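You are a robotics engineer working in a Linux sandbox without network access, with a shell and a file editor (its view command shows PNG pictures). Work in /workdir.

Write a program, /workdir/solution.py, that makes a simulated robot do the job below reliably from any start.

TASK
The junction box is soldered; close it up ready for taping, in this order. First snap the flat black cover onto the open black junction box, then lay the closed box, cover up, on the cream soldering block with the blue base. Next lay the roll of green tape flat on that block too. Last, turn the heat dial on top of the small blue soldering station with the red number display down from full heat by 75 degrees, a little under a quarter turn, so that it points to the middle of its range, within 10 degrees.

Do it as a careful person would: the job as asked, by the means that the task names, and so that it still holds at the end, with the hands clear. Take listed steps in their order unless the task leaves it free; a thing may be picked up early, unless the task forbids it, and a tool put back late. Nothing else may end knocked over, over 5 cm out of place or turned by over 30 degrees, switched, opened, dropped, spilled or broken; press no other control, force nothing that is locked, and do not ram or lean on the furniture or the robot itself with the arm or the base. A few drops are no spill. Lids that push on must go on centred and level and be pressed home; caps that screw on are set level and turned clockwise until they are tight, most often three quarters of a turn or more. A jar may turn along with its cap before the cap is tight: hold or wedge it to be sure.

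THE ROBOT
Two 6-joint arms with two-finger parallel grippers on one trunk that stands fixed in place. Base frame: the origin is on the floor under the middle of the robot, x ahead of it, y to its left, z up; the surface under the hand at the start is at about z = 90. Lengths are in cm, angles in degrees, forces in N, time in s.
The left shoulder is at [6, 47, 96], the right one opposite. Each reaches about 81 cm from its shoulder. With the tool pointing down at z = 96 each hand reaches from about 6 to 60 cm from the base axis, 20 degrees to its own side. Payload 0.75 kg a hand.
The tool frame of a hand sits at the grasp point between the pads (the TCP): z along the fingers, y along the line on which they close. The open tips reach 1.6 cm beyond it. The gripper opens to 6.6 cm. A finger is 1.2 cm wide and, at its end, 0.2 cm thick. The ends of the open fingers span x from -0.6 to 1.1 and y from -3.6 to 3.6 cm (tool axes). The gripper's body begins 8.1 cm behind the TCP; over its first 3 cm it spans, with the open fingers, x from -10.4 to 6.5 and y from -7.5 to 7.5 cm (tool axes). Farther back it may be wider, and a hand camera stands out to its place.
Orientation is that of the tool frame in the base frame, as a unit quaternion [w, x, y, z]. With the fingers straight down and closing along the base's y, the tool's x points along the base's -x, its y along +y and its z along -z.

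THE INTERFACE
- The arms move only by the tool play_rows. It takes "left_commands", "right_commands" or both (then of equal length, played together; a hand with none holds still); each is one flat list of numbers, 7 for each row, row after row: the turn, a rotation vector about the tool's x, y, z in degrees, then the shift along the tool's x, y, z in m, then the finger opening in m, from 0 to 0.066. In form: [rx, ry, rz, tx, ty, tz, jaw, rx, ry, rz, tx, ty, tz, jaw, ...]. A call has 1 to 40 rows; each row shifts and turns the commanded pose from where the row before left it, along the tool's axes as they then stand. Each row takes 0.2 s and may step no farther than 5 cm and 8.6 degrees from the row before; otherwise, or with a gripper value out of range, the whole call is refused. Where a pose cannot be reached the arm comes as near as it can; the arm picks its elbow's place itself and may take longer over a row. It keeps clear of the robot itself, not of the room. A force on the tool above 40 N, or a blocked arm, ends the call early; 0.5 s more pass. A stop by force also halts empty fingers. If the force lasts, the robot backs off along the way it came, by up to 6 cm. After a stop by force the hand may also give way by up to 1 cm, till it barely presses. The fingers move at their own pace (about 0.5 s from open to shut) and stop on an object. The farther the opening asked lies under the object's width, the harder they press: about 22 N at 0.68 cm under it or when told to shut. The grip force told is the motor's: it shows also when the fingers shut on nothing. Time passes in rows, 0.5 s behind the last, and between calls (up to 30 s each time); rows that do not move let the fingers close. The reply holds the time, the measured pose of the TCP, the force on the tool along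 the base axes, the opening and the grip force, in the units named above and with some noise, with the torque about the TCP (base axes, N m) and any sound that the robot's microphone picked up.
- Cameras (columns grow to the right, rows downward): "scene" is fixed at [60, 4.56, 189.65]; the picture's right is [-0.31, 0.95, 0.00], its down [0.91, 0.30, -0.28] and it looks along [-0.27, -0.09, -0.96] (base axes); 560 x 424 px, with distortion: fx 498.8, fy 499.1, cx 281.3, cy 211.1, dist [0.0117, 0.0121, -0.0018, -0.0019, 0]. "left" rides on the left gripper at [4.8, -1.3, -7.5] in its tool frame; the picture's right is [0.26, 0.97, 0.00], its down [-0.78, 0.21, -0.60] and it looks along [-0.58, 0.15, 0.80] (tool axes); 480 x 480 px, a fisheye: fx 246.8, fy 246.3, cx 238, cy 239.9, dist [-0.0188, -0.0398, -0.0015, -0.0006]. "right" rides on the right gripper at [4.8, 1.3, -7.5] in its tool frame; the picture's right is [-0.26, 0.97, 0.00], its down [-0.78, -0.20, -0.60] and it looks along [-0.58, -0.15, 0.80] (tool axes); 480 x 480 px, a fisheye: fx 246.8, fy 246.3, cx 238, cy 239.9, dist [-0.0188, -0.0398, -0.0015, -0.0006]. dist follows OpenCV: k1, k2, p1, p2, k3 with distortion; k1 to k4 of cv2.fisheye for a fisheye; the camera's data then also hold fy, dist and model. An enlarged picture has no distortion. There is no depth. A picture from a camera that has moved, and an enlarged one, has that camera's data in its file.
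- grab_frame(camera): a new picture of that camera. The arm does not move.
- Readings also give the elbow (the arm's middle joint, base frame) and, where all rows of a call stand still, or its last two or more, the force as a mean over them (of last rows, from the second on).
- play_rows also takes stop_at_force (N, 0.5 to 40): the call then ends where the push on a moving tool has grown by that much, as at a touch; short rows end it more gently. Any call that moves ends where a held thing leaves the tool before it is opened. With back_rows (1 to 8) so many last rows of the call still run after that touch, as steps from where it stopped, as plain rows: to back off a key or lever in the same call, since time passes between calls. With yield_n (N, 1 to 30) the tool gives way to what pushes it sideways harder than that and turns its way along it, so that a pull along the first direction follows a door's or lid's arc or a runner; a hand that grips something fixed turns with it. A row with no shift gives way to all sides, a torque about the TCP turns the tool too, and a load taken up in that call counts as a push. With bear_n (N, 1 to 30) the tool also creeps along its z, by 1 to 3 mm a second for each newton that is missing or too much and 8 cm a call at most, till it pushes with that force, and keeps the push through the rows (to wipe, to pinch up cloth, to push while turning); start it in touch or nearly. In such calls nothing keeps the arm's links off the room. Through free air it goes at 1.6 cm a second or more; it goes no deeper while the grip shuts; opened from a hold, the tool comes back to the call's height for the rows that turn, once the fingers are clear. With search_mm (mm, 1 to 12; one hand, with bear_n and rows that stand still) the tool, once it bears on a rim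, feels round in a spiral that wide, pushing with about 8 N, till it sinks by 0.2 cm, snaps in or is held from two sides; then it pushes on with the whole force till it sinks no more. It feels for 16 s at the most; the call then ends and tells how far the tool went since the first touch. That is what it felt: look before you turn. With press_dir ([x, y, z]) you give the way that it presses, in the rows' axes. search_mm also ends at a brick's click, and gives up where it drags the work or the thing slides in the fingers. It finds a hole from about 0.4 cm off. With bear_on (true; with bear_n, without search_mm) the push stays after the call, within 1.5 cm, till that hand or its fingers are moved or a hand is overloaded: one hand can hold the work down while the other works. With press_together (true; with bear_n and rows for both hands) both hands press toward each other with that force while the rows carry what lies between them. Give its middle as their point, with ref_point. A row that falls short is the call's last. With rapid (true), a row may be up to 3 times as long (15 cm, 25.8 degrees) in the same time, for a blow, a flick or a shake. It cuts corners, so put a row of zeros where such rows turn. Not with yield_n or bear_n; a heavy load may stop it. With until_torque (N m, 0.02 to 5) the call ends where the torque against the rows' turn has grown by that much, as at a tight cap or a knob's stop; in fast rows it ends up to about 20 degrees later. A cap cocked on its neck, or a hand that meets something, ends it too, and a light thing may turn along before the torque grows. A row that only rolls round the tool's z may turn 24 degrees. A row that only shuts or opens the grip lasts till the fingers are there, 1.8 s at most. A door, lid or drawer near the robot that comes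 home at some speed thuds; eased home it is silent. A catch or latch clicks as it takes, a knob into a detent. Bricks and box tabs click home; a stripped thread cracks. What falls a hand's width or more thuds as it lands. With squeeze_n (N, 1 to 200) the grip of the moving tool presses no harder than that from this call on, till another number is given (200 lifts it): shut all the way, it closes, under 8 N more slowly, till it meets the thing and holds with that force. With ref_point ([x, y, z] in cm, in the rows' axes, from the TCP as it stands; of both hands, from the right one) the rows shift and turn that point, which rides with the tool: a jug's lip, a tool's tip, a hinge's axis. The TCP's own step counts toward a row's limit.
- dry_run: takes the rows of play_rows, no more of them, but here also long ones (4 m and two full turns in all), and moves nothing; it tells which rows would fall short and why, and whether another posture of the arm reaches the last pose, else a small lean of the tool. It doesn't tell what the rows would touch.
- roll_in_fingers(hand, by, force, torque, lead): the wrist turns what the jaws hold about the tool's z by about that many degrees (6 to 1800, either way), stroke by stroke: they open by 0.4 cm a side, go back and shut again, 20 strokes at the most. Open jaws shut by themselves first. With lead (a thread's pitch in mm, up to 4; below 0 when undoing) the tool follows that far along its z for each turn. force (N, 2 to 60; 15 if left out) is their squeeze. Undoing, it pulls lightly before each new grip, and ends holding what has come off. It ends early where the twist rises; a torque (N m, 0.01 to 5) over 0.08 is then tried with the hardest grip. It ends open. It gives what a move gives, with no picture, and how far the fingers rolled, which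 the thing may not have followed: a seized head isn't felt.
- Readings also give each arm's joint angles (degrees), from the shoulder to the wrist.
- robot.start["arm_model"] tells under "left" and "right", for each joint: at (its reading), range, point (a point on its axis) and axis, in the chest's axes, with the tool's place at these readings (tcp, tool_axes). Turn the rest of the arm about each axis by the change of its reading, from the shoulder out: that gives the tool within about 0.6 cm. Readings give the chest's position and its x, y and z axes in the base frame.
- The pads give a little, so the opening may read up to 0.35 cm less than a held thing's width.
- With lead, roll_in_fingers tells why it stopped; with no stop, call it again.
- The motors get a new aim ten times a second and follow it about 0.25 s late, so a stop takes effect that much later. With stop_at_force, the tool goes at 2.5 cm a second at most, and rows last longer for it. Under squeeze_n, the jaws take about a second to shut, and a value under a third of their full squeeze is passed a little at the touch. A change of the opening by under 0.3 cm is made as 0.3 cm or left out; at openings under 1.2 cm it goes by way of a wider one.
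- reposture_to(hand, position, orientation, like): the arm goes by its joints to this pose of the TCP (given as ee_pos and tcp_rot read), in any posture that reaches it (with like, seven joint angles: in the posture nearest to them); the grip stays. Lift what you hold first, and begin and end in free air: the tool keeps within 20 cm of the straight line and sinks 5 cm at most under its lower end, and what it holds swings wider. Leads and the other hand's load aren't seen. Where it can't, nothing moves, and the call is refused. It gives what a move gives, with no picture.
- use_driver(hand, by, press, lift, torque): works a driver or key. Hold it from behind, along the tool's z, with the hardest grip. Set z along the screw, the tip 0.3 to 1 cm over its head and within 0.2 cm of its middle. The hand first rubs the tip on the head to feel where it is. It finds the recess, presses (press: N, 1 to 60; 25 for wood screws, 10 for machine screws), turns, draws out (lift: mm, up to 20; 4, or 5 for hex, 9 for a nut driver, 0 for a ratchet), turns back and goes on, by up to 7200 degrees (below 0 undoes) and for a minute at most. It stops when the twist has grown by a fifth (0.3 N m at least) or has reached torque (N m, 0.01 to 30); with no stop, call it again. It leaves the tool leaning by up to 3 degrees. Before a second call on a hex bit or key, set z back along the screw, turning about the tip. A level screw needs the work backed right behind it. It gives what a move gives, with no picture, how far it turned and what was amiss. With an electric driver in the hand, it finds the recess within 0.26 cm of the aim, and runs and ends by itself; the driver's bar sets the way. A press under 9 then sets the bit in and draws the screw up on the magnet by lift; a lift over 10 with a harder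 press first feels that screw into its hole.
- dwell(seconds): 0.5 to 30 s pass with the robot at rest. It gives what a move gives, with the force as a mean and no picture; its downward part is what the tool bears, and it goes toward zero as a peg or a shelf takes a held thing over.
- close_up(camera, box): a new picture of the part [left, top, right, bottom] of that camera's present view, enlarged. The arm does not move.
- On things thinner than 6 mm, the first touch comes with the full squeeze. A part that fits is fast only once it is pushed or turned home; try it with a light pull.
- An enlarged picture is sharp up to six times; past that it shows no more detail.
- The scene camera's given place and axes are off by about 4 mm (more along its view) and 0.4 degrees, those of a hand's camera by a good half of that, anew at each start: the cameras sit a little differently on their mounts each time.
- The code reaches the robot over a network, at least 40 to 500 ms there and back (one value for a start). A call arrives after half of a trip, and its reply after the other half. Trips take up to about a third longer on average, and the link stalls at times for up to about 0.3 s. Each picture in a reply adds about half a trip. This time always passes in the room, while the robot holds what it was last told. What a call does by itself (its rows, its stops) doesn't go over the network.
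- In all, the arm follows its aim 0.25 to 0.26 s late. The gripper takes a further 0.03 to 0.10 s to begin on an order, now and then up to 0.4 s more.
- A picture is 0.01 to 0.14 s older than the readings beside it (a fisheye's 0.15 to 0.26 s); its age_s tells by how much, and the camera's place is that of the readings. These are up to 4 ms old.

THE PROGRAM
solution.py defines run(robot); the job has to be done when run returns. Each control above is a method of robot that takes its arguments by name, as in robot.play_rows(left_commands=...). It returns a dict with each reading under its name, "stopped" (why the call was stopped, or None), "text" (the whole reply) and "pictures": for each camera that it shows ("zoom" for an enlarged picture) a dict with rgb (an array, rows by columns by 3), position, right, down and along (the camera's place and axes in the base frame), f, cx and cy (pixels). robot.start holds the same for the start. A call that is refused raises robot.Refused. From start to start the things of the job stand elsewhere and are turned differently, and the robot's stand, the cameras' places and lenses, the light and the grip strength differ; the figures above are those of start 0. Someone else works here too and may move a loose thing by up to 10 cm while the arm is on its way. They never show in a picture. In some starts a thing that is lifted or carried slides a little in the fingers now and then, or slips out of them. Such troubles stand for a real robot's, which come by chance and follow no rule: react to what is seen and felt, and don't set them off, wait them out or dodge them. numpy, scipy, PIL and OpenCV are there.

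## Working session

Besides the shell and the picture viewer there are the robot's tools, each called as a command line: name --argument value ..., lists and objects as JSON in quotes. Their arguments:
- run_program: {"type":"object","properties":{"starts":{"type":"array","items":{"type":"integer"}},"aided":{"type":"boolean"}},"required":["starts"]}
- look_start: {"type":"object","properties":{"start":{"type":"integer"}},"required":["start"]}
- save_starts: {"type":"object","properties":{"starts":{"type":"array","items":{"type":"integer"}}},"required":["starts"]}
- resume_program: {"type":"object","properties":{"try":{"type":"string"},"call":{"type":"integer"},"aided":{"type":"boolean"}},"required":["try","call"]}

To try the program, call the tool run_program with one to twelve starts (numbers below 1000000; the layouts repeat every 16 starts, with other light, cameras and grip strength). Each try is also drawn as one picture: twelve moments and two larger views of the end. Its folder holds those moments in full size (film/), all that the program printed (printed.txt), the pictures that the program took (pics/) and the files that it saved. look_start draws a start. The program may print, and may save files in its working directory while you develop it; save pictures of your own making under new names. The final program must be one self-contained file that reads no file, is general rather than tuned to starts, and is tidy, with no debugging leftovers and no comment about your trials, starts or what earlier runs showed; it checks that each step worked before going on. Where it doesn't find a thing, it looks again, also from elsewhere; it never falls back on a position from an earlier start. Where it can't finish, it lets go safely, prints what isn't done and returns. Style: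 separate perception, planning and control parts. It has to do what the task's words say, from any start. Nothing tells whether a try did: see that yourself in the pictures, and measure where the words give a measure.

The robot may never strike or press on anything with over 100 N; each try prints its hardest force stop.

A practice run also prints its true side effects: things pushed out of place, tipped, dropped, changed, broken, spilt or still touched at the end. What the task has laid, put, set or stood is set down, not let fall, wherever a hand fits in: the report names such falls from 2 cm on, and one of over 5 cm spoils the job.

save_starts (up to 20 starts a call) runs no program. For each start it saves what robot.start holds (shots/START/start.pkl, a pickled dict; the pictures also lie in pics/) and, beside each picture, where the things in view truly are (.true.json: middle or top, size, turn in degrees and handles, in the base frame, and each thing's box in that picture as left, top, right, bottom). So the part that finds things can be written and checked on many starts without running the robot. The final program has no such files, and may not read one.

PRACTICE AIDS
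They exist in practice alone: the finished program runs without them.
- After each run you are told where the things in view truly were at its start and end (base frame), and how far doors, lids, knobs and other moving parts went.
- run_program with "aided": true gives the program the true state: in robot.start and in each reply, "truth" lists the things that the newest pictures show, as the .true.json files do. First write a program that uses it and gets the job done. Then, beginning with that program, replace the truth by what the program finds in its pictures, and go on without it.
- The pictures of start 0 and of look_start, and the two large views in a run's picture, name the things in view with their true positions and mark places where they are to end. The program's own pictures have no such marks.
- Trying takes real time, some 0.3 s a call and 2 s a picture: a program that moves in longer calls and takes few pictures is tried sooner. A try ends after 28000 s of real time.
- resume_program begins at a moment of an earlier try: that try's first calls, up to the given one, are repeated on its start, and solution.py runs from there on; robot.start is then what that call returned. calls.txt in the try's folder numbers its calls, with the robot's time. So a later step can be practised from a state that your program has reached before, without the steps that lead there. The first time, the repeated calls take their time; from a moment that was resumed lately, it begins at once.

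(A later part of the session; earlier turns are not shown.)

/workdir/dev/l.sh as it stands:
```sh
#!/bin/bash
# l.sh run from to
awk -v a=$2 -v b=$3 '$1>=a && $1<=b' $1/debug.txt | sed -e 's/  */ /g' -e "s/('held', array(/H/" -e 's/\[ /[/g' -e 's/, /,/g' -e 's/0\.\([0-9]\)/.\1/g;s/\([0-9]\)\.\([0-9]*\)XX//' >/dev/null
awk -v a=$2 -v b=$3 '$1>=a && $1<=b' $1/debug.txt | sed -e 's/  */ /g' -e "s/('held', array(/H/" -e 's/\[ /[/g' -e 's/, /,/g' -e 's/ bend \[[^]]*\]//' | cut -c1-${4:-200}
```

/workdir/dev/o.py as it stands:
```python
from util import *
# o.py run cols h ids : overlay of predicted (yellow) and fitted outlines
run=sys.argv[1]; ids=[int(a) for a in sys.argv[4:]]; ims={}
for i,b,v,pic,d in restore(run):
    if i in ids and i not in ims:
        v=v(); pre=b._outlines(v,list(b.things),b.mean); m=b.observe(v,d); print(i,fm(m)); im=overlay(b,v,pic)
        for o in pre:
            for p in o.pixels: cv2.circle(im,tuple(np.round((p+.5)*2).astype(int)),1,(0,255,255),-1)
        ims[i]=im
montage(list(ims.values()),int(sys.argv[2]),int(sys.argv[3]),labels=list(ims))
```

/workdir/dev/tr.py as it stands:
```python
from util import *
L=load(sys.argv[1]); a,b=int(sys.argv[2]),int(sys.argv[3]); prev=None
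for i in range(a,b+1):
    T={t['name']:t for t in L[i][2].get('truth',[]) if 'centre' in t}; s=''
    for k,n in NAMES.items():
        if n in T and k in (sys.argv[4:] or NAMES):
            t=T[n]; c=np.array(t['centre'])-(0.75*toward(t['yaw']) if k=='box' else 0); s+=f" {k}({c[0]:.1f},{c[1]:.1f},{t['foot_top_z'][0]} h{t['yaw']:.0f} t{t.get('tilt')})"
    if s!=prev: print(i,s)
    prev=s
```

run_program --starts '[203,204,205,206,207,208,209,210,211,212,213,214]' --aided true

```text
start 203: the program ran to its end; ended at 194 s after 123 calls; force stops 0; side effects: none; picture: runs/028_start203/film.png
truly, at the start (base frame, cm): middle junction box middle [44.2, 1.5, 90.8], turned 71.0 degrees; soldering block top [59.0, 9.0, 92.0], turned -92.0 degrees; insulating tape middle [46.0, 11.0, 90.9], turned -90.0 degrees; soldering heat dial middle [73.0, -20.0, 98.5], turned to 75.0 degrees (shut -75.0, open 75.0); flux dish middle [37.0, 15.0, 91.4], turned -90.0 degrees; soldering iron cord middle [45.1, -22.2, 90.8]; soldering iron middle [53.8, -13.3, 95.0], turned -90.0 degrees; middle junction box lid middle [37.0, -1.0, 90.3], turned -90.0 degrees; soldering iron stand middle [55.8, -13.5, 93.6], turned -90.0 degrees; soldering tip cleaner middle [59.5, -6.5, 92.1], turned -90.0 degrees; soldering block middle [59.0, 9.0, 91.0], turned -92.0 degrees; grey bench drawer middle [45.2, 10.0, 73.9], slid to 0.0 (shut 0.0, open 36.0); test button middle [65.5, 32.5, 105.6], slid to -0.0 (shut 0.0, open 0.5)
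truly, at the end (base frame, cm): middle junction box middle [58.0, 5.4, 92.8], turned 133.0 degrees; soldering block top [59.0, 9.0, 92.0], turned -92.0 degrees; insulating tape middle [58.2, 13.8, 92.9], turned -65.0 degrees; soldering heat dial middle [73.0, -20.0, 98.5], turned to -0.3 degrees (shut -75.0, open 75.0); flux dish middle [37.0, 15.0, 91.4], turned -90.0 degrees; soldering iron cord middle [45.1, -22.2, 90.8]; cell tester power switch middle [65.5, 38.5, 105.7], turned to 8.0 degrees (shut 8.0, open -8.0)
truly, parts that move: soldering heat dial turns from -75 (shut) to 75 (open) degrees: 75 at the start, -0.6 to 75 on the way, -0.3 at the end; grey bench drawer slides from 0 (shut) to 360 (open) mm: 0 at the start, 0 to 0 on the way, 0 at the end; test button slides from 0 (shut) to 5 (open) mm: -0 at the start, -0 to -0 on the way, -0 at the end; cell tester power switch turns from 8 (shut) to -8 (open) degrees: 8 at the start, 8 to 8 on the way, 8 at the end; cell tester drawer slides from 0 (shut) to 165 (open) mm: 0 at the start, 0 to 0 on the way, 0 at the end; cell tester probe bars slides from 0 (shut) to 16 (open) mm: -0 at the start, -0 to -0 on the way, -0 at the end; air valve lever turns from 0 (shut) to 90 (open) degrees: 90 at the start, 90 to 90 on the way, 90 at the end

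start 204: the program ran to its end; ended at 177 s after 120 calls; force stops 0; side effects: none; picture: runs/028_start204/film.png
truly, at the start (base frame, cm): middle junction box middle [37.5, 6.9, 90.8], turned 106.0 degrees; soldering block top [58.1, 17.2, 92.0], turned -88.0 degrees; insulating tape middle [40.6, 16.8, 90.9], turned 17.0 degrees; soldering heat dial middle [68.0, -15.0, 98.5], turned to 75.0 degrees (shut -75.0, open 75.0); flux dish middle [32.0, 20.0, 91.4], turned -90.0 degrees; middle junction box lid middle [32.0, 4.0, 90.3], turned -90.0 degrees; soldering iron cord middle [40.1, -17.2, 90.8]; soldering iron middle [48.8, -8.3, 95.0], turned -90.0 degrees; soldering iron stand middle [50.8, -8.5, 93.6], turned -90.0 degrees; soldering block middle [58.1, 17.2, 91.0], turned -88.0 degrees; soldering tip cleaner middle [54.5, -1.5, 92.1], turned -90.0 degrees; test button middle [60.5, 37.5, 105.6], slid to -0.0 (shut 0.0, open 0.5); grey bench drawer middle [40.2, 15.0, 73.9], slid to 0.0 (shut 0.0, open 36.0); cell tester power switch middle [60.5, 43.5, 105.7], turned to 8.0 degrees (shut 8.0, open -8.0); cell tester drawer middle [60.2, 47.5, 93.1], slid to 0.0 (shut 0.0, open 16.5)
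truly, at the end (base frame, cm): middle junction box middle [57.8, 13.5, 92.8], turned 137.0 degrees; soldering block top [58.1, 17.2, 92.0], turned -88.0 degrees; insulating tape middle [57.0, 22.2, 92.9], turned 18.0 degrees; soldering heat dial middle [68.0, -15.0, 98.5], turned to 0.5 degrees (shut -75.0, open 75.0); flux dish middle [32.0, 20.0, 91.4], turned -90.0 degrees; soldering iron cord middle [40.1, -17.2, 90.8]; cell tester power switch middle [60.5, 43.5, 105.7], turned to 8.0 degrees (shut 8.0, open -8.0); test button middle [60.5, 37.5, 105.6], slid to -0.0 (shut 0.0, open 0.5)
truly, parts that move: soldering heat dial turns from -75 (shut) to 75 (open) degrees: 75 at the start, 0.5 to 75 on the way, 0.5 at the end; test button slides from 0 (shut) to 5 (open) mm: -0 at the start, -0 to -0 on the way, -0 at the end; grey bench drawer slides from 0 (shut) to 360 (open) mm: 0 at the start, 0 to 0 on the way, 0 at the end; cell tester power switch turns from 8 (shut) to -8 (open) degrees: 8 at the start, 8 to 8 on the way, 8 at the end; cell tester drawer slides from 0 (shut) to 165 (open) mm: 0 at the start, 0 to 0 on the way, 0 at the end; cell tester probe bars slides from 0 (shut) to 16 (open) mm: -0 at the start, -0 to -0 on the way, -0 at the end; air valve lever turns from 0 (shut) to 90 (open) degrees: 90 at the start, 90 to 90 on the way, 90 at the end

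start 205: the program ran to its end; ended at 225 s after 120 calls; force stops 0; side effects: none; picture: runs/028_start205/film.png
truly, at the start (base frame, cm): middle junction box middle [40.3, 2.6, 90.8], turned 75.0 degrees; soldering block top [56.9, 19.1, 92.0], turned -74.0 degrees; insulating tape middle [40.8, 21.8, 90.9], turned 77.0 degrees; soldering heat dial middle [68.0, -15.0, 98.5], turned to 75.0 degrees (shut -75.0, open 75.0); middle junction box lid middle [32.0, 4.0, 90.3], turned -90.0 degrees; soldering iron middle [48.8, -8.3, 95.0], turned -90.0 degrees; soldering iron cord middle [40.1, -17.2, 90.8]; flux dish middle [32.0, 20.0, 91.4], turned -90.0 degrees; soldering iron stand middle [50.8, -8.5, 93.6], turned -90.0 degrees; soldering tip cleaner middle [54.5, -1.5, 92.1], turned -90.0 degrees; soldering block middle [56.9, 19.1, 91.0], turned -74.0 degrees; grey bench drawer middle [40.2, 15.0, 73.9], slid to 0.0 (shut 0.0, open 36.0); test button middle [60.5, 37.5, 105.6], slid to -0.0 (shut 0.0, open 0.5)
truly, at the end (base frame, cm): middle junction box middle [57.4, 15.6, 92.8], turned 152.0 degrees; soldering block top [56.9, 19.1, 92.0], turned -74.0 degrees; insulating tape middle [54.5, 23.6, 92.9], turned 79.0 degrees; soldering heat dial middle [68.0, -15.0, 98.5], turned to 0.7 degrees (shut -75.0, open 75.0); flux dish middle [32.0, 20.0, 91.4], turned -90.0 degrees; soldering iron cord middle [40.1, -17.2, 90.8]; cell tester power switch middle [60.5, 43.5, 105.7], turned to 8.0 degrees (shut 8.0, open -8.0); test button middle [60.5, 37.5, 105.6], slid to -0.0 (shut 0.0, open 0.5)
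truly, parts that move: soldering heat dial turns from -75 (shut) to 75 (open) degrees: 75 at the start, 0.6 to 75 on the way, 0.7 at the end; grey bench drawer slides from 0 (shut) to 360 (open) mm: 0 at the start, 0 to 0 on the way, 0 at the end; test button slides from 0 (shut) to 5 (open) mm: -0 at the start, -0 to -0 on the way, -0 at the end; cell tester power switch turns from 8 (shut) to -8 (open) degrees: 8 at the start, 8 to 8 on the way, 8 at the end; stop button slides from 0 (shut) to 5 (open) mm: -0 at the start, -0 to -0 on the way, -0 at the end; cell tester drawer slides from 0 (shut) to 165 (open) mm: 0 at the start, 0 to 0 on the way, 0 at the end; cell tester probe bars slides from 0 (shut) to 16 (open) mm: -0 at the start, -0 to -0 on the way, -0 at the end; air valve lever turns from 0 (shut) to 90 (open) degrees: 90 at the start, 90 to 90 on the way, 90 at the end

start 206: the program ran to its end; ended at 162 s after 125 calls; force stops 0; side effects: none; picture: runs/028_start206/film.png
truly, at the start (base frame, cm): middle junction box middle [38.7, 5.5, 90.8], turned 169.0 degrees; soldering block top [54.0, 14.0, 92.0], turned -92.0 degrees; insulating tape middle [41.3, 18.9, 90.9], turned 88.0 degrees; soldering heat dial middle [68.0, -15.0, 98.5], turned to 75.0 degrees (shut -75.0, open 75.0); flux dish middle [32.0, 20.0, 91.4], turned -90.0 degrees; middle junction box lid middle [32.0, 4.0, 90.3], turned -90.0 degrees; soldering iron middle [48.8, -8.3, 95.0], turned -90.0 degrees; soldering iron cord middle [40.1, -17.2, 90.8]; soldering iron stand middle [50.8, -8.5, 93.6], turned -90.0 degrees; soldering block middle [54.0, 14.0, 91.0], turned -92.0 degrees; soldering tip cleaner middle [54.5, -1.5, 92.1], turned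 -90.0 degrees; test button middle [60.5, 37.5, 105.6], slid to -0.0 (shut 0.0, open 0.5); grey bench drawer middle [40.2, 15.0, 73.9], slid to 0.0 (shut 0.0, open 36.0)
truly, at the end (base frame, cm): middle junction box middle [53.1, 10.6, 92.8], turned 132.0 degrees; soldering block top [54.0, 14.0, 92.0], turned -92.0 degrees; insulating tape middle [53.4, 18.8, 92.9], turned 103.0 degrees; soldering heat dial middle [68.0, -15.0, 98.5], turned to 0.3 degrees (shut -75.0, open 75.0); flux dish middle [32.0, 20.0, 91.4], turned -90.0 degrees; soldering iron cord middle [40.1, -17.2, 90.8]
truly, parts that move: soldering heat dial turns from -75 (shut) to 75 (open) degrees: 75 at the start, 0.3 to 75 on the way, 0.3 at the end; test button slides from 0 (shut) to 5 (open) mm: -0 at the start, -0 to -0 on the way, -0 at the end; grey bench drawer slides from 0 (shut) to 360 (open) mm: 0 at the start, 0 to 0 on the way, 0 at the end; cell tester power switch turns from 8 (shut) to -8 (open) degrees: 8 at the start, 8 to 8 on the way, 8 at the end; cell tester drawer slides from 0 (shut) to 165 (open) mm: 0 at the start, 0 to 0 on the way, 0 at the end; cell tester probe bars slides from 0 (shut) to 16 (open) mm: -0 at the start, -0 to -0 on the way, -0 at the end; air valve lever turns from 0 (shut) to 90 (open) degrees: 90 at the start, 90 to 90 on the way, 90 at the end

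start 207: the program ran to its end; ended at 220 s after 119 calls; force stops 0; side effects: none; picture: runs/028_start207/film.png
truly, at the start (base frame, cm): middle junction box middle [41.1, 3.4, 90.8], turned -106.0 degrees; soldering block top [59.3, 18.0, 92.0], turned 75.0 degrees; insulating tape middle [41.0, 16.0, 90.9], turned -90.0 degrees; soldering heat dial middle [68.0, -15.0, 98.5], turned to 75.0 degrees (shut -75.0, open 75.0); flux dish middle [32.0, 20.0, 91.4], turned -90.0 degrees; middle junction box lid middle [32.0, 4.0, 90.3], turned -90.0 degrees; soldering iron middle [48.8, -8.3, 95.0], turned -90.0 degrees; soldering iron cord middle [40.1, -17.2, 90.8]; soldering iron stand middle [50.8, -8.5, 93.6], turned -90.0 degrees; soldering tip cleaner middle [54.5, -1.5, 92.1], turned -90.0 degrees; soldering block middle [59.3, 18.0, 91.0], turned 75.0 degrees; test button middle [60.5, 37.5, 105.6], slid to -0.0 (shut 0.0, open 0.5); grey bench drawer middle [40.2, 15.0, 73.9], slid to 0.0 (shut 0.0, open 36.0); cell tester power switch middle [60.5, 43.5, 105.7], turned to 8.0 degrees (shut 8.0, open -8.0)
truly, at the end (base frame, cm): middle junction box middle [58.4, 16.1, 92.8], turned -15.0 degrees; soldering block top [59.3, 18.0, 92.0], turned 75.0 degrees; insulating tape middle [59.8, 23.1, 92.9], turned -126.0 degrees; soldering heat dial middle [68.0, -15.0, 98.5], turned to 0.2 degrees (shut -75.0, open 75.0); flux dish middle [32.0, 20.0, 91.4], turned -90.0 degrees; soldering iron cord middle [40.1, -17.2, 90.8]; cell tester power switch middle [60.5, 43.5, 105.7], turned to 8.0 degrees (shut 8.0, open -8.0); test button middle [60.5, 37.5, 105.6], slid to -0.0 (shut 0.0, open 0.5)
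truly, parts that move: soldering heat dial turns from -75 (shut) to 75 (open) degrees: 75 at the start, 0.2 to 75 on the way, 0.2 at the end; test button slides from 0 (shut) to 5 (open) mm: -0 at the start, -0 to -0 on the way, -0 at the end; grey bench drawer slides from 0 (shut) to 360 (open) mm: 0 at the start, 0 to 0 on the way, 0 at the end; cell tester power switch turns from 8 (shut) to -8 (open) degrees: 8 at the start, 8 to 8 on the way, 8 at the end; cell tester drawer slides from 0 (shut) to 165 (open) mm: 0 at the start, 0 to 0 on the way, 0 at the end; air valve lever turns from 0 (shut) to 90 (open) degrees: 90 at the start, 90 to 90 on the way, 90 at the end

start 208: the program ran to its end; ended at 253 s after 152 calls; force stops 0; side effects: none; picture: runs/028_start208/film.png
truly, at the start (base frame, cm): middle junction box middle [39.9, 0.6, 90.8], turned -167.0 degrees; soldering block top [57.5, 14.7, 92.0], turned -91.0 degrees; insulating tape middle [43.8, 25.3, 90.9], turned 168.0 degrees; soldering heat dial middle [68.0, -15.0, 98.5], turned to 75.0 degrees (shut -75.0, open 75.0); middle junction box lid middle [32.0, 4.0, 90.3], turned -90.0 degrees; flux dish middle [32.0, 20.0, 91.4], turned -90.0 degrees; soldering iron middle [48.8, -8.3, 95.0], turned -90.0 degrees; soldering iron cord middle [40.1, -17.2, 90.8]; soldering iron stand middle [50.8, -8.5, 93.6], turned -90.0 degrees; soldering tip cleaner middle [54.5, -1.5, 92.1], turned -90.0 degrees; soldering block middle [57.5, 14.7, 91.0], turned -91.0 degrees; test button middle [60.5, 37.5, 105.6], slid to -0.0 (shut 0.0, open 0.5); cell tester power switch middle [60.5, 43.5, 105.7], turned to 8.0 degrees (shut 8.0, open -8.0); grey bench drawer middle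 [40.2, 15.0, 73.9], slid to 0.0 (shut 0.0, open 36.0)
truly, at the end (base frame, cm): middle junction box middle [56.8, 11.1, 92.8], turned 134.0 degrees; soldering block top [57.5, 14.7, 92.0], turned -91.0 degrees; insulating tape middle [56.7, 19.6, 92.9], turned 163.0 degrees; soldering heat dial middle [68.0, -15.0, 98.5], turned to -0.9 degrees (shut -75.0, open 75.0); flux dish middle [32.0, 20.0, 91.4], turned -90.0 degrees; soldering iron cord middle [40.1, -17.2, 90.8]
truly, parts that move: soldering heat dial turns from -75 (shut) to 75 (open) degrees: 75 at the start, -0.9 to 75 on the way, -0.9 at the end; test button slides from 0 (shut) to 5 (open) mm: -0 at the start, -0 to -0 on the way, -0 at the end; cell tester power switch turns from 8 (shut) to -8 (open) degrees: 8 at the start, 8 to 8 on the way, 8 at the end; grey bench drawer slides from 0 (shut) to 360 (open) mm: 0 at the start, 0 to 0 on the way, 0 at the end; cell tester drawer slides from 0 (shut) to 165 (open) mm: 0 at the start, 0 to 0 on the way, 0 at the end; cell tester probe bars slides from 0 (shut) to 16 (open) mm: -0 at the start, -0 to -0 on the way, -0 at the end; air valve lever turns from 0 (shut) to 90 (open) degrees: 90 at the start, 90 to 90 on the way, 90 at the end
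Setback: the right arm stopped: stopped in row 15 (right hand): the held thing left the tool; the commanded pose is now the measured one

start 209: the program ran to its end; ended at 168 s after 117 calls; force stops 0; side effects: none; picture: runs/028_start209/film.png
truly, at the start (base frame, cm): middle junction box middle [40.3, 1.4, 90.8], turned -131.0 degrees; soldering block top [54.0, 14.0, 92.0], turned -92.0 degrees; insulating tape middle [39.9, 18.7, 90.9], turned -178.0 degrees; soldering heat dial middle [68.0, -15.0, 98.5], turned to 75.0 degrees (shut -75.0, open 75.0); flux dish middle [32.0, 20.0, 91.4], turned -90.0 degrees; middle junction box lid middle [32.0, 4.0, 90.3], turned -90.0 degrees; soldering iron middle [48.8, -8.3, 95.0], turned -90.0 degrees; soldering iron cord middle [40.1, -17.2, 90.8]; soldering iron stand middle [50.8, -8.5, 93.6], turned -90.0 degrees; soldering block middle [54.0, 14.0, 91.0], turned -92.0 degrees; soldering tip cleaner middle [54.5, -1.5, 92.1], turned -90.0 degrees; test button middle [60.5, 37.5, 105.6], slid to -0.0 (shut 0.0, open 0.5); grey bench drawer middle [40.2, 15.0, 73.9], slid to 0.0 (shut 0.0, open 36.0); cell tester power switch middle [60.5, 43.5, 105.7], turned to 8.0 degrees (shut 8.0, open -8.0)
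truly, at the end (base frame, cm): middle junction box middle [53.7, 9.7, 92.8], turned -47.0 degrees; soldering block top [54.0, 14.0, 92.0], turned -92.0 degrees; insulating tape middle [52.9, 19.1, 92.9], turned -175.0 degrees; soldering heat dial middle [68.0, -15.0, 98.5], turned to 1.3 degrees (shut -75.0, open 75.0); flux dish middle [32.0, 20.0, 91.4], turned -90.0 degrees; soldering iron cord middle [40.1, -17.2, 90.8]; cell tester power switch middle [60.5, 43.5, 105.7], turned to 8.0 degrees (shut 8.0, open -8.0); test button middle [60.5, 37.5, 105.6], slid to -0.0 (shut 0.0, open 0.5)
truly, parts that move: soldering heat dial turns from -75 (shut) to 75 (open) degrees: 75 at the start, 0.7 to 75 on the way, 1.3 at the end; test button slides from 0 (shut) to 5 (open) mm: -0 at the start, -0 to -0 on the way, -0 at the end; grey bench drawer slides from 0 (shut) to 360 (open) mm: 0 at the start, 0 to 0 on the way, 0 at the end; cell tester power switch turns from 8 (shut) to -8 (open) degrees: 8 at the start, 8 to 8 on the way, 8 at the end; cell tester drawer slides from 0 (shut) to 165 (open) mm: 0 at the start, 0 to 0 on the way, 0 at the end; cell tester probe bars slides from 0 (shut) to 16 (open) mm: -0 at the start, -0 to -0 on the way, -0 at the end; stop button slides from 0 (shut) to 5 (open) mm: -0 at the start, -0 to -0 on the way, -0 at the end; air valve lever turns from 0 (shut) to 90 (open) degrees: 90 at the start, 90 to 90 on the way, 90 at the end

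start 210: the program ran to its end; ended at 527 s after 338 calls; force stops 1, the hardest at 40 N; side effects: none; picture: runs/028_start210/film.png
truly, at the start (base frame, cm): middle junction box middle [39.6, -1.2, 90.8], turned 13.0 degrees; soldering block top [57.3, 11.4, 92.0], turned 79.0 degrees; insulating tape middle [41.0, 11.8, 90.9], turned -81.0 degrees; soldering heat dial middle [68.0, -20.0, 98.5], turned to 75.0 degrees (shut -75.0, open 75.0); flux dish middle [32.0, 15.0, 91.4], turned -90.0 degrees; middle junction box lid middle [32.0, -1.0, 90.3], turned -90.0 degrees; soldering iron middle [48.7, -13.3, 95.0], turned -90.0 degrees; soldering iron cord middle [40.1, -22.2, 90.8]; soldering iron stand middle [50.7, -13.5, 93.6], turned -90.0 degrees; soldering tip cleaner middle [54.5, -6.5, 92.1], turned -90.0 degrees; soldering block middle [57.3, 11.4, 91.0], turned 79.0 degrees; grey bench drawer middle [40.2, 10.0, 73.9], slid to 0.0 (shut 0.0, open 36.0); test button middle [60.5, 32.5, 105.6], slid to -0.0 (shut 0.0, open 0.5); cell tester power switch middle [60.5, 38.5, 105.7], turned to 8.0 degrees (shut 8.0, open -8.0)
truly, at the end (base frame, cm): middle junction box middle [34.9, 1.6, 90.8], turned -65.0 degrees; soldering block top [57.3, 11.4, 92.0], turned 79.0 degrees; insulating tape middle [49.1, 27.9, 90.9], turned -82.0 degrees; soldering heat dial middle [68.0, -20.0, 98.5], turned to 75.0 degrees (shut -75.0, open 75.0); soldering iron cord middle [40.1, -22.2, 90.8]; flux dish middle [32.0, 15.0, 91.4], turned -90.0 degrees; middle junction box lid middle [47.5, 26.9, 92.2], turned -19.0 degrees; cell tester power switch middle [60.5, 38.5, 105.7], turned to 8.0 degrees (shut 8.0, open -8.0); test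 button middle [60.5, 32.5, 105.6], slid to -0.0 (shut 0.0, open 0.5); soldering iron middle [48.7, -13.3, 95.0], turned -90.0 degrees
truly, parts that move: soldering heat dial turns from -75 (shut) to 75 (open) degrees: 75 at the start, 75 to 75 on the way, 75 at the end; grey bench drawer slides from 0 (shut) to 360 (open) mm: 0 at the start, 0 to 0 on the way, 0 at the end; test button slides from 0 (shut) to 5 (open) mm: -0 at the start, -0 to -0 on the way, -0 at the end; cell tester power switch turns from 8 (shut) to -8 (open) degrees: 8 at the start, 8 to 8 on the way, 8 at the end; cell tester drawer slides from 0 (shut) to 165 (open) mm: 0 at the start, 0 to 0 on the way, 0 at the end; start button slides from 0 (shut) to 5 (open) mm: -0 at the start, -0 to -0 on the way, -0 at the end; stop button slides from 0 (shut) to 5 (open) mm: -0 at the start, -0 to -0 on the way, -0 at the end
Setback: the left arm stopped: left hand out of reach, approached as far as the arm can
Setback: the left arm stopped: stopped in row 6 (left hand): the force on the tool passed its limit at 40 N (the readings are from after the stop); the commanded pose is now the measured one
Setback: the cover is not where it was
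Setback: the cover is not where it was
Setback: the cover is not where it was
Setback: the cover is not where it was
Setback: the cover is not where it was
Setback: the cover is not where it was
Setback: the cover is not where it was
Not done: snap the cover onto the box.
Not done: lay the closed box on the block.
Not done: lay the tape on the block.
Not done: turn the dial to the middle.

start 211: the program ran to its end; ended at 168 s after 126 calls; force stops 0; side effects: none; picture: runs/028_start211/film.png
truly, at the start (base frame, cm): middle junction box middle [41.3, 18.4, 90.8], turned 165.0 degrees; soldering block top [59.3, 20.7, 92.0], turned 82.0 degrees; insulating tape middle [41.1, 34.1, 90.9], turned -26.0 degrees; soldering heat dial middle [68.0, -10.0, 98.5], turned to 75.0 degrees (shut -75.0, open 75.0); flux dish middle [32.0, 25.0, 91.4], turned -90.0 degrees; soldering iron cord middle [40.1, -12.2, 90.8]; soldering iron middle [48.7, -3.3, 95.0], turned -90.0 degrees; middle junction box lid middle [32.0, 9.0, 90.3], turned -90.0 degrees; soldering iron stand middle [50.7, -3.5, 93.6], turned -90.0 degrees; soldering tip cleaner middle [54.5, 3.5, 92.1], turned -90.0 degrees; test button middle [60.5, 42.5, 105.6], slid to -0.0 (shut 0.0, open 0.5); soldering block middle [59.3, 20.7, 91.0], turned 82.0 degrees; cell tester power switch middle [60.5, 48.5, 105.7], turned to 8.0 degrees (shut 8.0, open -8.0); grey bench drawer middle [40.2, 20.0, 73.9], slid to 0.0 (shut 0.0, open 36.0); cell tester drawer middle [60.2, 52.5, 93.1], slid to 0.0 (shut 0.0, open 16.5); cell tester middle [63.5, 52.5, 97.5], turned -90.0 degrees
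truly, at the end (base frame, cm): middle junction box middle [58.0, 17.3, 92.8], turned 127.0 degrees; soldering block top [59.3, 20.7, 92.0], turned 82.0 degrees; insulating tape middle [59.8, 24.6, 92.9], turned -8.0 degrees; soldering heat dial middle [68.0, -10.0, 98.5], turned to 0.5 degrees (shut -75.0, open 75.0); flux dish middle [32.0, 25.0, 91.4], turned -90.0 degrees; test button middle [60.5, 42.5, 105.6], slid to -0.0 (shut 0.0, open 0.5); cell tester power switch middle [60.5, 48.5, 105.7], turned to 8.0 degrees (shut 8.0, open -8.0); soldering iron cord middle [40.1, -12.2, 90.8]
truly, parts that move: soldering heat dial turns from -75 (shut) to 75 (open) degrees: 75 at the start, 0.4 to 75 on the way, 0.5 at the end; test button slides from 0 (shut) to 5 (open) mm: -0 at the start, -0 to -0 on the way, -0 at the end; cell tester power switch turns from 8 (shut) to -8 (open) degrees: 8 at the start, 8 to 8 on the way, 8 at the end; grey bench drawer slides from 0 (shut) to 360 (open) mm: 0 at the start, 0 to 0 on the way, 0 at the end; cell tester drawer slides from 0 (shut) to 165 (open) mm: 0 at the start, 0 to 0 on the way, 0 at the end; cell tester probe bars slides from 0 (shut) to 16 (open) mm: -0 at the start, -0 to -0 on the way, -0 at the end; stop button slides from 0 (shut) to 5 (open) mm: -0 at the start, -0 to -0 on the way, -0 at the end; air valve lever turns from 0 (shut) to 90 (open) degrees: 90 at the start, 90 to 90 on the way, 90 at the end

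start 212: the program ran to its end; ended at 211 s after 127 calls; force stops 0; side effects: none; picture: runs/028_start212/film.png
truly, at the start (base frame, cm): middle junction box middle [38.4, -2.8, 90.8], turned -59.0 degrees; soldering block top [57.6, 8.3, 92.0], turned -171.0 degrees; insulating tape middle [39.8, 8.6, 90.9], turned 88.0 degrees; soldering heat dial middle [68.0, -25.0, 98.5], turned to 75.0 degrees (shut -75.0, open 75.0); flux dish middle [32.0, 10.0, 91.4], turned -90.0 degrees; soldering iron middle [48.8, -18.3, 95.0], turned -90.0 degrees; middle junction box lid middle [32.0, -6.0, 90.3], turned -90.0 degrees; soldering iron cord middle [40.1, -27.2, 90.8]; soldering iron stand middle [50.8, -18.5, 93.6], turned -90.0 degrees; soldering tip cleaner middle [54.5, -11.5, 92.1], turned -90.0 degrees; soldering block middle [57.6, 8.3, 91.0], turned -171.0 degrees; grey bench drawer middle [40.2, 5.0, 73.9], slid to 0.0 (shut 0.0, open 36.0); test button middle [60.5, 27.5, 105.6], slid to -0.0 (shut 0.0, open 0.5); soldering station middle [71.5, -25.0, 95.1], turned -90.0 degrees
truly, at the end (base frame, cm): middle junction box middle [61.0, 9.4, 92.8], turned -36.0 degrees; soldering block top [57.6, 8.3, 92.0], turned -171.0 degrees; insulating tape middle [52.6, 8.6, 92.9], turned 85.0 degrees; soldering heat dial middle [68.0, -25.0, 98.5], turned to -0.6 degrees (shut -75.0, open 75.0); soldering iron cord middle [40.1, -27.2, 90.8]; soldering iron middle [48.8, -18.3, 95.0], turned -90.0 degrees; flux dish middle [32.0, 10.0, 91.4], turned -90.0 degrees
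truly, parts that move: soldering heat dial turns from -75 (shut) to 75 (open) degrees: 75 at the start, -0.6 to 75 on the way, -0.6 at the end; grey bench drawer slides from 0 (shut) to 360 (open) mm: 0 at the start, 0 to 0 on the way, 0 at the end; test button slides from 0 (shut) to 5 (open) mm: -0 at the start, -0 to -0 on the way, -0 at the end; cell tester power switch turns from 8 (shut) to -8 (open) degrees: 8 at the start, 8 to 8 on the way, 8 at the end; cell tester drawer slides from 0 (shut) to 165 (open) mm: 0 at the start, 0 to 0 on the way, 0 at the end; cell tester probe bars slides from 0 (shut) to 16 (open) mm: -0 at the start, -0 to -0 on the way, -0 at the end; air valve lever turns from 0 (shut) to 90 (open) degrees: 90 at the start, 90 to 90 on the way, 90 at the end

start 213: the program ran to its end; ended at 247 s after 170 calls; force stops 0; side effects: none; picture: runs/028_start213/film.png
truly, at the start (base frame, cm): middle junction box middle [43.6, 2.9, 90.8], turned -67.0 degrees; soldering block top [59.0, 14.0, 92.0], turned -92.0 degrees; insulating tape middle [45.5, 12.8, 90.9], turned 97.0 degrees; soldering heat dial middle [73.0, -15.0, 98.5], turned to 75.0 degrees (shut -75.0, open 75.0); flux dish middle [37.0, 20.0, 91.4], turned -90.0 degrees; middle junction box lid middle [37.0, 4.0, 90.3], turned -90.0 degrees; soldering iron cord middle [45.1, -17.2, 90.8]; soldering iron middle [53.8, -8.3, 95.0], turned -90.0 degrees; soldering iron stand middle [55.8, -8.5, 93.6], turned -90.0 degrees; soldering tip cleaner middle [59.5, -1.5, 92.1], turned -90.0 degrees; soldering block middle [59.0, 14.0, 91.0], turned -92.0 degrees; grey bench drawer middle [45.2, 15.0, 73.9], slid to 0.0 (shut 0.0, open 36.0)
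truly, at the end (base frame, cm): middle junction box middle [59.3, 10.5, 92.8], turned -33.0 degrees; soldering block top [59.0, 14.0, 92.0], turned -92.0 degrees; insulating tape middle [59.0, 18.9, 92.9], turned 116.0 degrees; soldering heat dial middle [73.0, -15.0, 98.5], turned to 0.2 degrees (shut -75.0, open 75.0); flux dish middle [37.0, 20.0, 91.4], turned -90.0 degrees; soldering iron cord middle [45.1, -17.2, 90.8]
truly, parts that move: soldering heat dial turns from -75 (shut) to 75 (open) degrees: 75 at the start, 0.2 to 75 on the way, 0.2 at the end; grey bench drawer slides from 0 (shut) to 360 (open) mm: 0 at the start, 0 to 0 on the way, 0 at the end; test button slides from 0 (shut) to 5 (open) mm: -0 at the start, -0 to -0 on the way, -0 at the end; cell tester power switch turns from 8 (shut) to -8 (open) degrees: 8 at the start, 8 to 8 on the way, 8 at the end; cell tester drawer slides from 0 (shut) to 165 (open) mm: 0 at the start, 0 to 0 on the way, 0 at the end; air valve lever turns from 0 (shut) to 90 (open) degrees: 90 at the start, 90 to 90 on the way, 90 at the end
Setback: the station is not where it was
Setback: the station is not where it was
Setback: the station is not where it was
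Setback: the station is not where it was

start 214: the program ran to its end; ended at 197 s after 140 calls; force stops 0; side effects: none; picture: runs/028_start214/film.png
truly, at the start (base frame, cm): middle junction box middle [36.1, 0.8, 90.8], turned 93.0 degrees; soldering block top [54.0, 14.0, 92.0], turned -92.0 degrees; insulating tape middle [41.0, 18.8, 90.9], turned 106.0 degrees; soldering heat dial middle [68.0, -15.0, 98.5], turned to 75.0 degrees (shut -75.0, open 75.0); middle junction box lid middle [32.0, 4.0, 90.3], turned -90.0 degrees; flux dish middle [32.0, 20.0, 91.4], turned -90.0 degrees; soldering iron middle [48.8, -8.3, 95.0], turned -90.0 degrees; soldering iron cord middle [40.1, -17.2, 90.8]; soldering iron stand middle [50.8, -8.5, 93.6], turned -90.0 degrees; soldering tip cleaner middle [54.5, -1.5, 92.1], turned -90.0 degrees; soldering block middle [54.0, 14.0, 91.0], turned -92.0 degrees; grey bench drawer middle [40.2, 15.0, 73.9], slid to 0.0 (shut 0.0, open 36.0); test button middle [60.5, 37.5, 105.6], slid to -0.0 (shut 0.0, open 0.5)
truly, at the end (base frame, cm): middle junction box middle [53.1, 10.5, 92.8], turned 133.0 degrees; soldering block top [54.0, 14.0, 92.0], turned -92.0 degrees; insulating tape middle [53.2, 18.9, 92.9], turned 124.0 degrees; soldering heat dial middle [68.0, -15.0, 98.5], turned to 0.4 degrees (shut -75.0, open 75.0); flux dish middle [32.0, 20.0, 91.4], turned -90.0 degrees; soldering iron cord middle [40.1, -17.2, 90.8]
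truly, parts that move: soldering heat dial turns from -75 (shut) to 75 (open) degrees: 75 at the start, 0.4 to 75 on the way, 0.4 at the end; grey bench drawer slides from 0 (shut) to 360 (open) mm: 0 at the start, 0 to 0 on the way, 0 at the end; test button slides from 0 (shut) to 5 (open) mm: -0 at the start, -0 to -0 on the way, -0 at the end; cell tester power switch turns from 8 (shut) to -8 (open) degrees: 8 at the start, 8 to 8 on the way, 8 at the end; stop button slides from 0 (shut) to 5 (open) mm: -0 at the start, -0 to -0 on the way, -0 at the end; cell tester drawer slides from 0 (shut) to 165 (open) mm: 0 at the start, 0 to 0 on the way, 0 at the end; cell tester probe bars slides from 0 (shut) to 16 (open) mm: -0 at the start, -0 to -0 on the way, -0 at the end; air valve lever turns from 0 (shut) to 90 (open) degrees: 90 at the start, 90 to 90 on the way, 90 at the end
Setback: the tape is not where it was
```

```bash
cd /workdir && dev/l.sh runs/028_start210 0 36 190 | head -70; python3 dev/tr.py runs/028_start210 0 50
```

```text
1 mv l [27.43 9.57 112.62] err [-0.03 0.08 0.17] F [-11.2,18.5,-14.1] 6.6
2 mv l [21.86 39.95 117.57] err [-0.39 0.34 0.26] F [7.8,-5.7,9.4] 6.6
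3 see left ['left fingers'] leftF:48/0/0 chi 3 [-0. 0. -0. -0. -0. -0.] 
4 mv r [27.47 -9.39 112.55] err [0.06 0.02 0.04] F [-7.2,-13.5,-9.7] 6.6
5 mv r [21.84 -39.95 117.57] err [-0.58 -0.93 0.24] F [7.5,4.2,9.6] 6.6
6 see right ['right fingers'] rightF:47/0/0 chi 1 [0. 0. -0. -0. 0. -0.] 
8 see scene ['block'] block:279/0/0 chi 0 
8 verify block there 1.10 (57.49,11.61,90.00 h79 t0)
9 see scene ['station'] station:169/0/0 chi 6 
9 verify station there 1.08 (67.76,-19.26,90.00 h-0 t0)
11 see scene ['tape'] tape:125/1/3 chi 1 
11 verify tape there 1.00 (41.02,12.64,90.00 h1 t0)
12 see scene ['box'] box:113/0/29 chi 0 
12 verify box there 0.89 (38.88,-0.56,90.00 h13 t0)
14 see scene ['cover'] box:59/0/3 cover:142/0/0 chi 4 
14 verify cover there 0.90 (31.69,-0.23,90.00 h90 t0)
14 PLAN cover cost 3.7 left lean 40 x 1 open 5.2 to (38.57,-0.65,91.37 h-167 t0)
15 mv l [31.69 1.13 99.98] err [0.1 0.22 0.02] F [0.9,-2.0,5.9] 5.2
16 see left ['cover'] leftF:35/0/12 block:20/0/0 station:1/2/0 box:52/0/0 cover:43/0/0 chi 15 [0.05 0.13 -1.17 -0.07 -2.15 -8.41] 
17 mv l [31.78 1.12 94.98] err [0.08 0.14 -0.03] F [2.3,-0.7,7.0] 5.2
18 see left ['cover'] leftF:36/0/2 block:8/0/0 station:5/1/0 box:55/0/0 cover:49/0/0 chi 17 [-0.25 -0.1 0.56 -0.66 0.03 -0.11] 
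19 mv l [31.91 0.58 93.04] err [0.04 0.1 -0.18] F [1.6,-1.7,6.8] 5.2
20 mv l [31.91 0.58 92.08] err [-0.02 -0.01 0.14] F [1.5,-0.1,6.5] 5.2
21 see left [] leftF:32/0/1 block:6/0/0 box:28/0/0 cover:47/0/0 chi 6 [-0.01 -0.02 0.11 -0.25 0.05 0.01] 
22 mv l [31.91 0.46 91.97] err [-0.05 -0.09 0.01] F [1.8,0.4,8.6] 5.2
23 grip 0.0 3.78
24 mv l [31.82 0.29 93.78] err [-0.03 0.01 0.11] F [-0.1,-0.3,-9.7] 3.78
25 see left ['cover'] leftF:24/0/0 block:7/0/0 station:5/4/0 box:47/0/0 cover:29/0/0 chi 9 [-0.01 -0.06 0.02 -0.01 -0.05 0.28] H[-0.07,0.07,0.03,0.83,0.18,0.47]))
25 way [31.73 0.29 95.14] [33.51 -0.3 95.14] [35.88 -1.08 95.14] [37.65 -1.67 95.14] [37.65 -1.67 95.14]
26 mv l [37.65 -1.67 95.14] err [-0.14 -0.19 -0.37] F [-8.5,25.2,-3.1] 3.78
27 see left ['cover','box'] leftF:30/0/0 block:5/0/0 tape:20/1/0 box:31/0/0 cover:18/12/3 chi 6 [0. 0. 0. 0. 0. 0.] H[-0.07,0.07,0.03,0.83,0.18,0.47]))
27 see left ['cover','box'] leftF:32/0/0 block:3/0/0 tape:21/0/0 box:33/1/3 cover:19/11/4 chi 26 [0. 0. 0. 0. 0. 0.] H[-0.07,0.07,0.03,0.83,0.18,0.47]))
27 see left ['cover','box'] leftF:32/0/0 block:2/0/0 tape:21/0/0 box:32/3/3 cover:22/7/4 chi 12 [0.38 -0.27 -0.48 0.32 -0.95 -1.04] H[0.09,0.12,0.75,23.54,-0.87,1.52]))
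28 mv l [37.86 -2.5 93.41] err [-0.66 1.33 0.61] F [3.6,-10.3,12.9] 3.78
29 mv l [37.86 -2.5 93.41] err [-0.85 1.66 0.78] F [-2.3,10.3,8.7] 3.78
30 mv l [37.86 -2.5 93.41] err [-0.85 1.68 0.61] F [0.8,-6.0,11.0] 3.78
31 SETBACK the left arm stopped: left hand out of reach,approached as far as the arm can
32 grip 0.0 3.78
33 PLAN aside (34.99,5.96,90.00 h164 t0)
34 mv l [36.01 2.13 94.59] err [-0.18 -0.01 -0.45] F [9.9,-29.5,3.6] 3.78
34 way [35.83 2.11 94.14] [35.21 3.24 94.14] [34.39 4.73 94.14] [33.78 5.86 94.14] [33.78 5.86 92.93]
35 mv l [33.78 5.86 92.93] err [0.32 -0.55 1.18] F [-2.0,4.4,19.3] 3.78
36 mv l [33.78 5.86 91.83] err [0.43 -0.7 2.19] F [-0.2,-7.0,28.3] 3.78
0  box(38.9,-1.4,90.0 h13 t0) cover(32.0,-1.0,90.0 h-90 t0) tape(41.0,11.8,90.0 h-81 t0) block(57.3,11.4,90.0 h79 t0)
5  box(38.9,-1.4,90.0 h13 t0) tape(41.0,11.8,90.0 h-81 t0)
15  box(38.9,-1.4,90.0 h13 t0) cover(32.0,-1.0,90.0 h-90 t0) tape(41.0,11.8,90.0 h-81 t0) block(57.3,11.4,90.0 h79 t0)
22  box(39.0,-1.5,90.0 h13 t0) cover(32.0,-1.0,90.0 h-90 t0) tape(41.0,11.8,90.0 h-81 t0) block(57.3,11.4,90.0 h79 t0)
23  box(39.0,-1.5,90.0 h13 t0) cover(31.9,-1.0,90.0 h-90 t0) tape(41.0,11.8,90.0 h-81 t0) block(57.3,11.4,90.0 h79 t0)
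24  box(39.0,-1.5,90.0 h13 t0) cover(31.9,-1.1,91.9 h-90 t0) tape(41.0,11.8,90.0 h-81 t0) block(57.3,11.4,90.0 h79 t0)
26  box(39.0,-1.5,90.0 h13 t0) cover(38.2,-1.6,92.9 h12 t1) tape(41.0,11.8,90.0 h-81 t0) block(57.3,11.4,90.0 h79 t0)
27  box(39.0,-1.5,90.0 h13 t0) cover(38.2,-1.6,93.0 h12 t1) tape(41.0,11.8,90.0 h-81 t0) block(57.3,11.4,90.0 h79 t0)
28  box(38.7,0.0,90.0 h14 t0) cover(38.4,0.1,91.6 h12 t20) tape(41.0,11.8,90.0 h-81 t0) block(57.3,11.4,90.0 h79 t0)
29  box(38.4,0.3,90.0 h14 t0) cover(38.2,0.4,91.7 h12 t21) tape(41.0,11.8,90.0 h-81 t0) block(57.3,11.4,90.0 h79 t0)
30  box(38.4,0.4,90.0 h14 t7) cover(38.2,0.4,91.7 h13 t21) tape(41.0,11.8,90.0 h-81 t0) block(57.3,11.4,90.0 h79 t0)
31  box(38.4,0.5,90.0 h14 t1) cover(38.1,0.6,91.6 h13 t21) tape(41.0,11.8,90.0 h-81 t0) block(57.3,11.4,90.0 h79 t0)
32  box(38.4,0.5,90.0 h14 t1) cover(38.1,0.5,91.6 h13 t21) tape(41.0,11.8,90.0 h-81 t0) block(57.3,11.4,90.0 h79 t0)
34  box(37.2,3.3,90.0 h14 t0) cover(36.9,3.4,91.6 h13 t21) tape(41.0,11.8,90.0 h-81 t0) block(57.3,11.4,90.0 h79 t0)
35  box(35.5,5.9,90.0 h-5 t17) cover(35.5,5.7,91.6 h-18 t21) tape(41.0,11.8,90.0 h-81 t0) block(57.3,11.4,90.0 h79 t0)
36  box(35.6,5.9,90.0 h-5 t16) cover(35.6,5.5,91.4 h-18 t21) tape(41.0,11.8,90.0 h-81 t0) block(57.3,11.4,90.0 h79 t0)
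37  box(35.6,5.9,90.0 h-5 t16) cover(35.7,5.5,91.4 h-18 t21) tape(41.0,11.8,90.0 h-81 t0) block(57.3,11.4,90.0 h79 t0)
38  box(35.6,6.2,90.0 h-5 t16) cover(35.6,5.8,91.4 h-18 t22) tape(41.0,11.8,90.0 h-81 t0) block(57.3,11.4,90.0 h79 t0)
39  box(35.6,6.3,90.0 h-5 t16) cover(35.6,5.9,91.5 h-18 t21) tape(41.0,11.8,90.0 h-81 t0) block(57.3,11.4,90.0 h79 t0)
42  box(35.6,6.2,90.0 h-6 t0) cover(35.6,5.7,92.5 h-18 t21) tape(41.0,11.8,90.0 h-81 t0) block(57.3,11.4,90.0 h79 t0)
43  box(35.6,6.2,90.0 h-6 t0) cover(47.5,27.1,91.6 h-18 t21) tape(48.9,27.5,90.0 h-87 t0) block(57.3,11.4,90.0 h79 t0)
44  box(35.6,6.2,90.0 h-6 t0) cover(47.6,27.0,91.5 h-18 t19) tape(49.0,27.5,90.0 h-87 t1) block(57.3,11.4,90.0 h79 t0)
45  box(35.6,6.2,90.0 h-6 t0) cover(48.1,26.6,91.5 h-18 t18) tape(49.4,27.2,90.0 h-85 t0) block(57.3,11.4,90.0 h79 t0)
46  box(35.6,6.2,90.0 h-6 t0) cover(47.4,26.4,91.8 h-18 t1) tape(49.0,27.5,90.0 h-82 t0) block(57.3,11.4,90.0 h79 t0)
47  box(35.6,6.2,90.0 h-6 t0) cover(47.5,26.5,91.9 h-18 t1) tape(49.1,27.5,90.0 h-82 t0) block(57.3,11.4,90.0 h79 t0)
49  box(35.6,6.2,90.0 h-6 t0) cover(47.6,26.5,91.9 h-18 t1) tape(49.2,27.5,90.0 h-81 t0) block(57.3,11.4,90.0 h79 t0)
50  box(35.6,6.2,90.0 h-6 t0) cover(47.6,26.5,91.8 h-18 t1) tape(49.2,27.6,90.0 h-81 t0) block(57.3,11.4,90.0 h79 t0)
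```

```bash
cd /workdir && grep -E "station'\]|PLAN dial|SETBACK" runs/028_start213/debug.txt | grep -v "see scene" | sed -e 's/  */ /g' | cut -c1-150
```

```text
94 PLAN dial right 35 64
96 see right ['station'] rightF:45/4/2 station:58/42/25 chi 43 [0. 0. 0. 0. 0. 0.] 
96 see right ['station'] rightF:45/4/2 station:55/43/25 chi 15 [0. 0. 0. 0. 0. 0.] 
96 see right ['station'] rightF:45/4/2 station:55/43/25 chi 15 [0. 0. 0. 0. 0. 0.] 
96 SETBACK the station is not where it was
106 PLAN dial right 35 64
108 see right ['station'] rightF:47/3/1 station:60/45/20 chi 27 [0. 0. 0. 0. 0. 0.] 
108 see right ['station'] rightF:47/3/1 station:59/46/18 chi 20 [0. 0. 0. 0. 0. 0.] 
108 see right ['station'] rightF:47/3/1 station:59/46/18 chi 20 [0. 0. 0. 0. 0. 0.] 
108 SETBACK the station is not where it was
118 PLAN dial right 35 64
120 see right ['station'] rightF:49/0/2 station:71/40/13 chi 25 [0. 0. 0. 0. 0. 0.] 
120 see right ['station'] rightF:49/0/2 station:70/40/14 chi 23 [0. 0. 0. 0. 0. 0.] 
120 see right ['station'] rightF:49/0/2 station:70/40/14 chi 23 [0. 0. 0. 0. 0. 0.] 
120 SETBACK the station is not where it was
130 PLAN dial right 35 64
132 see right ['station'] rightF:46/2/3 station:67/40/21 chi 25 [0. 0. 0. 0. 0. 0.] 
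132 see right ['station'] rightF:46/2/3 station:64/40/23 chi 27 [0. 0. 0. 0. 0. 0.] 
132 see right ['station'] rightF:46/2/3 station:64/40/23 chi 27 [0. 0. 0. 0. 0. 0.] 
132 SETBACK the station is not where it was
142 PLAN dial right 35 64
144 see right ['station'] rightF:47/3/1 block:0/3/0 station:93/17/7 chi 3 [-0.21 -1.09 -0.49 -1.15 -0.29 3.68] 
146 see right ['station'] rightF:15/0/1 station:109/2/20 chi 16 [ 0.2 -0.1 0.09 -0.16 0.23 -0.03] 
```

```bash
cd /workdir && python3 dev/o.py runs/028_start210 2 600 25 27 && cp view/a.png view/b.png && python3 dev/o.py runs/028_start213 2 600 96 144
```

```text
25 leftF:24/0 block:6/0 station:5/4 box:47/0 cover:30/0
27 leftF:30/0 block:5/0 tape:19/2 box:31/0 cover:18/12
96 rightF:46/3 station:58/42
144 rightF:48/2 block:0/3 station:91/20
```

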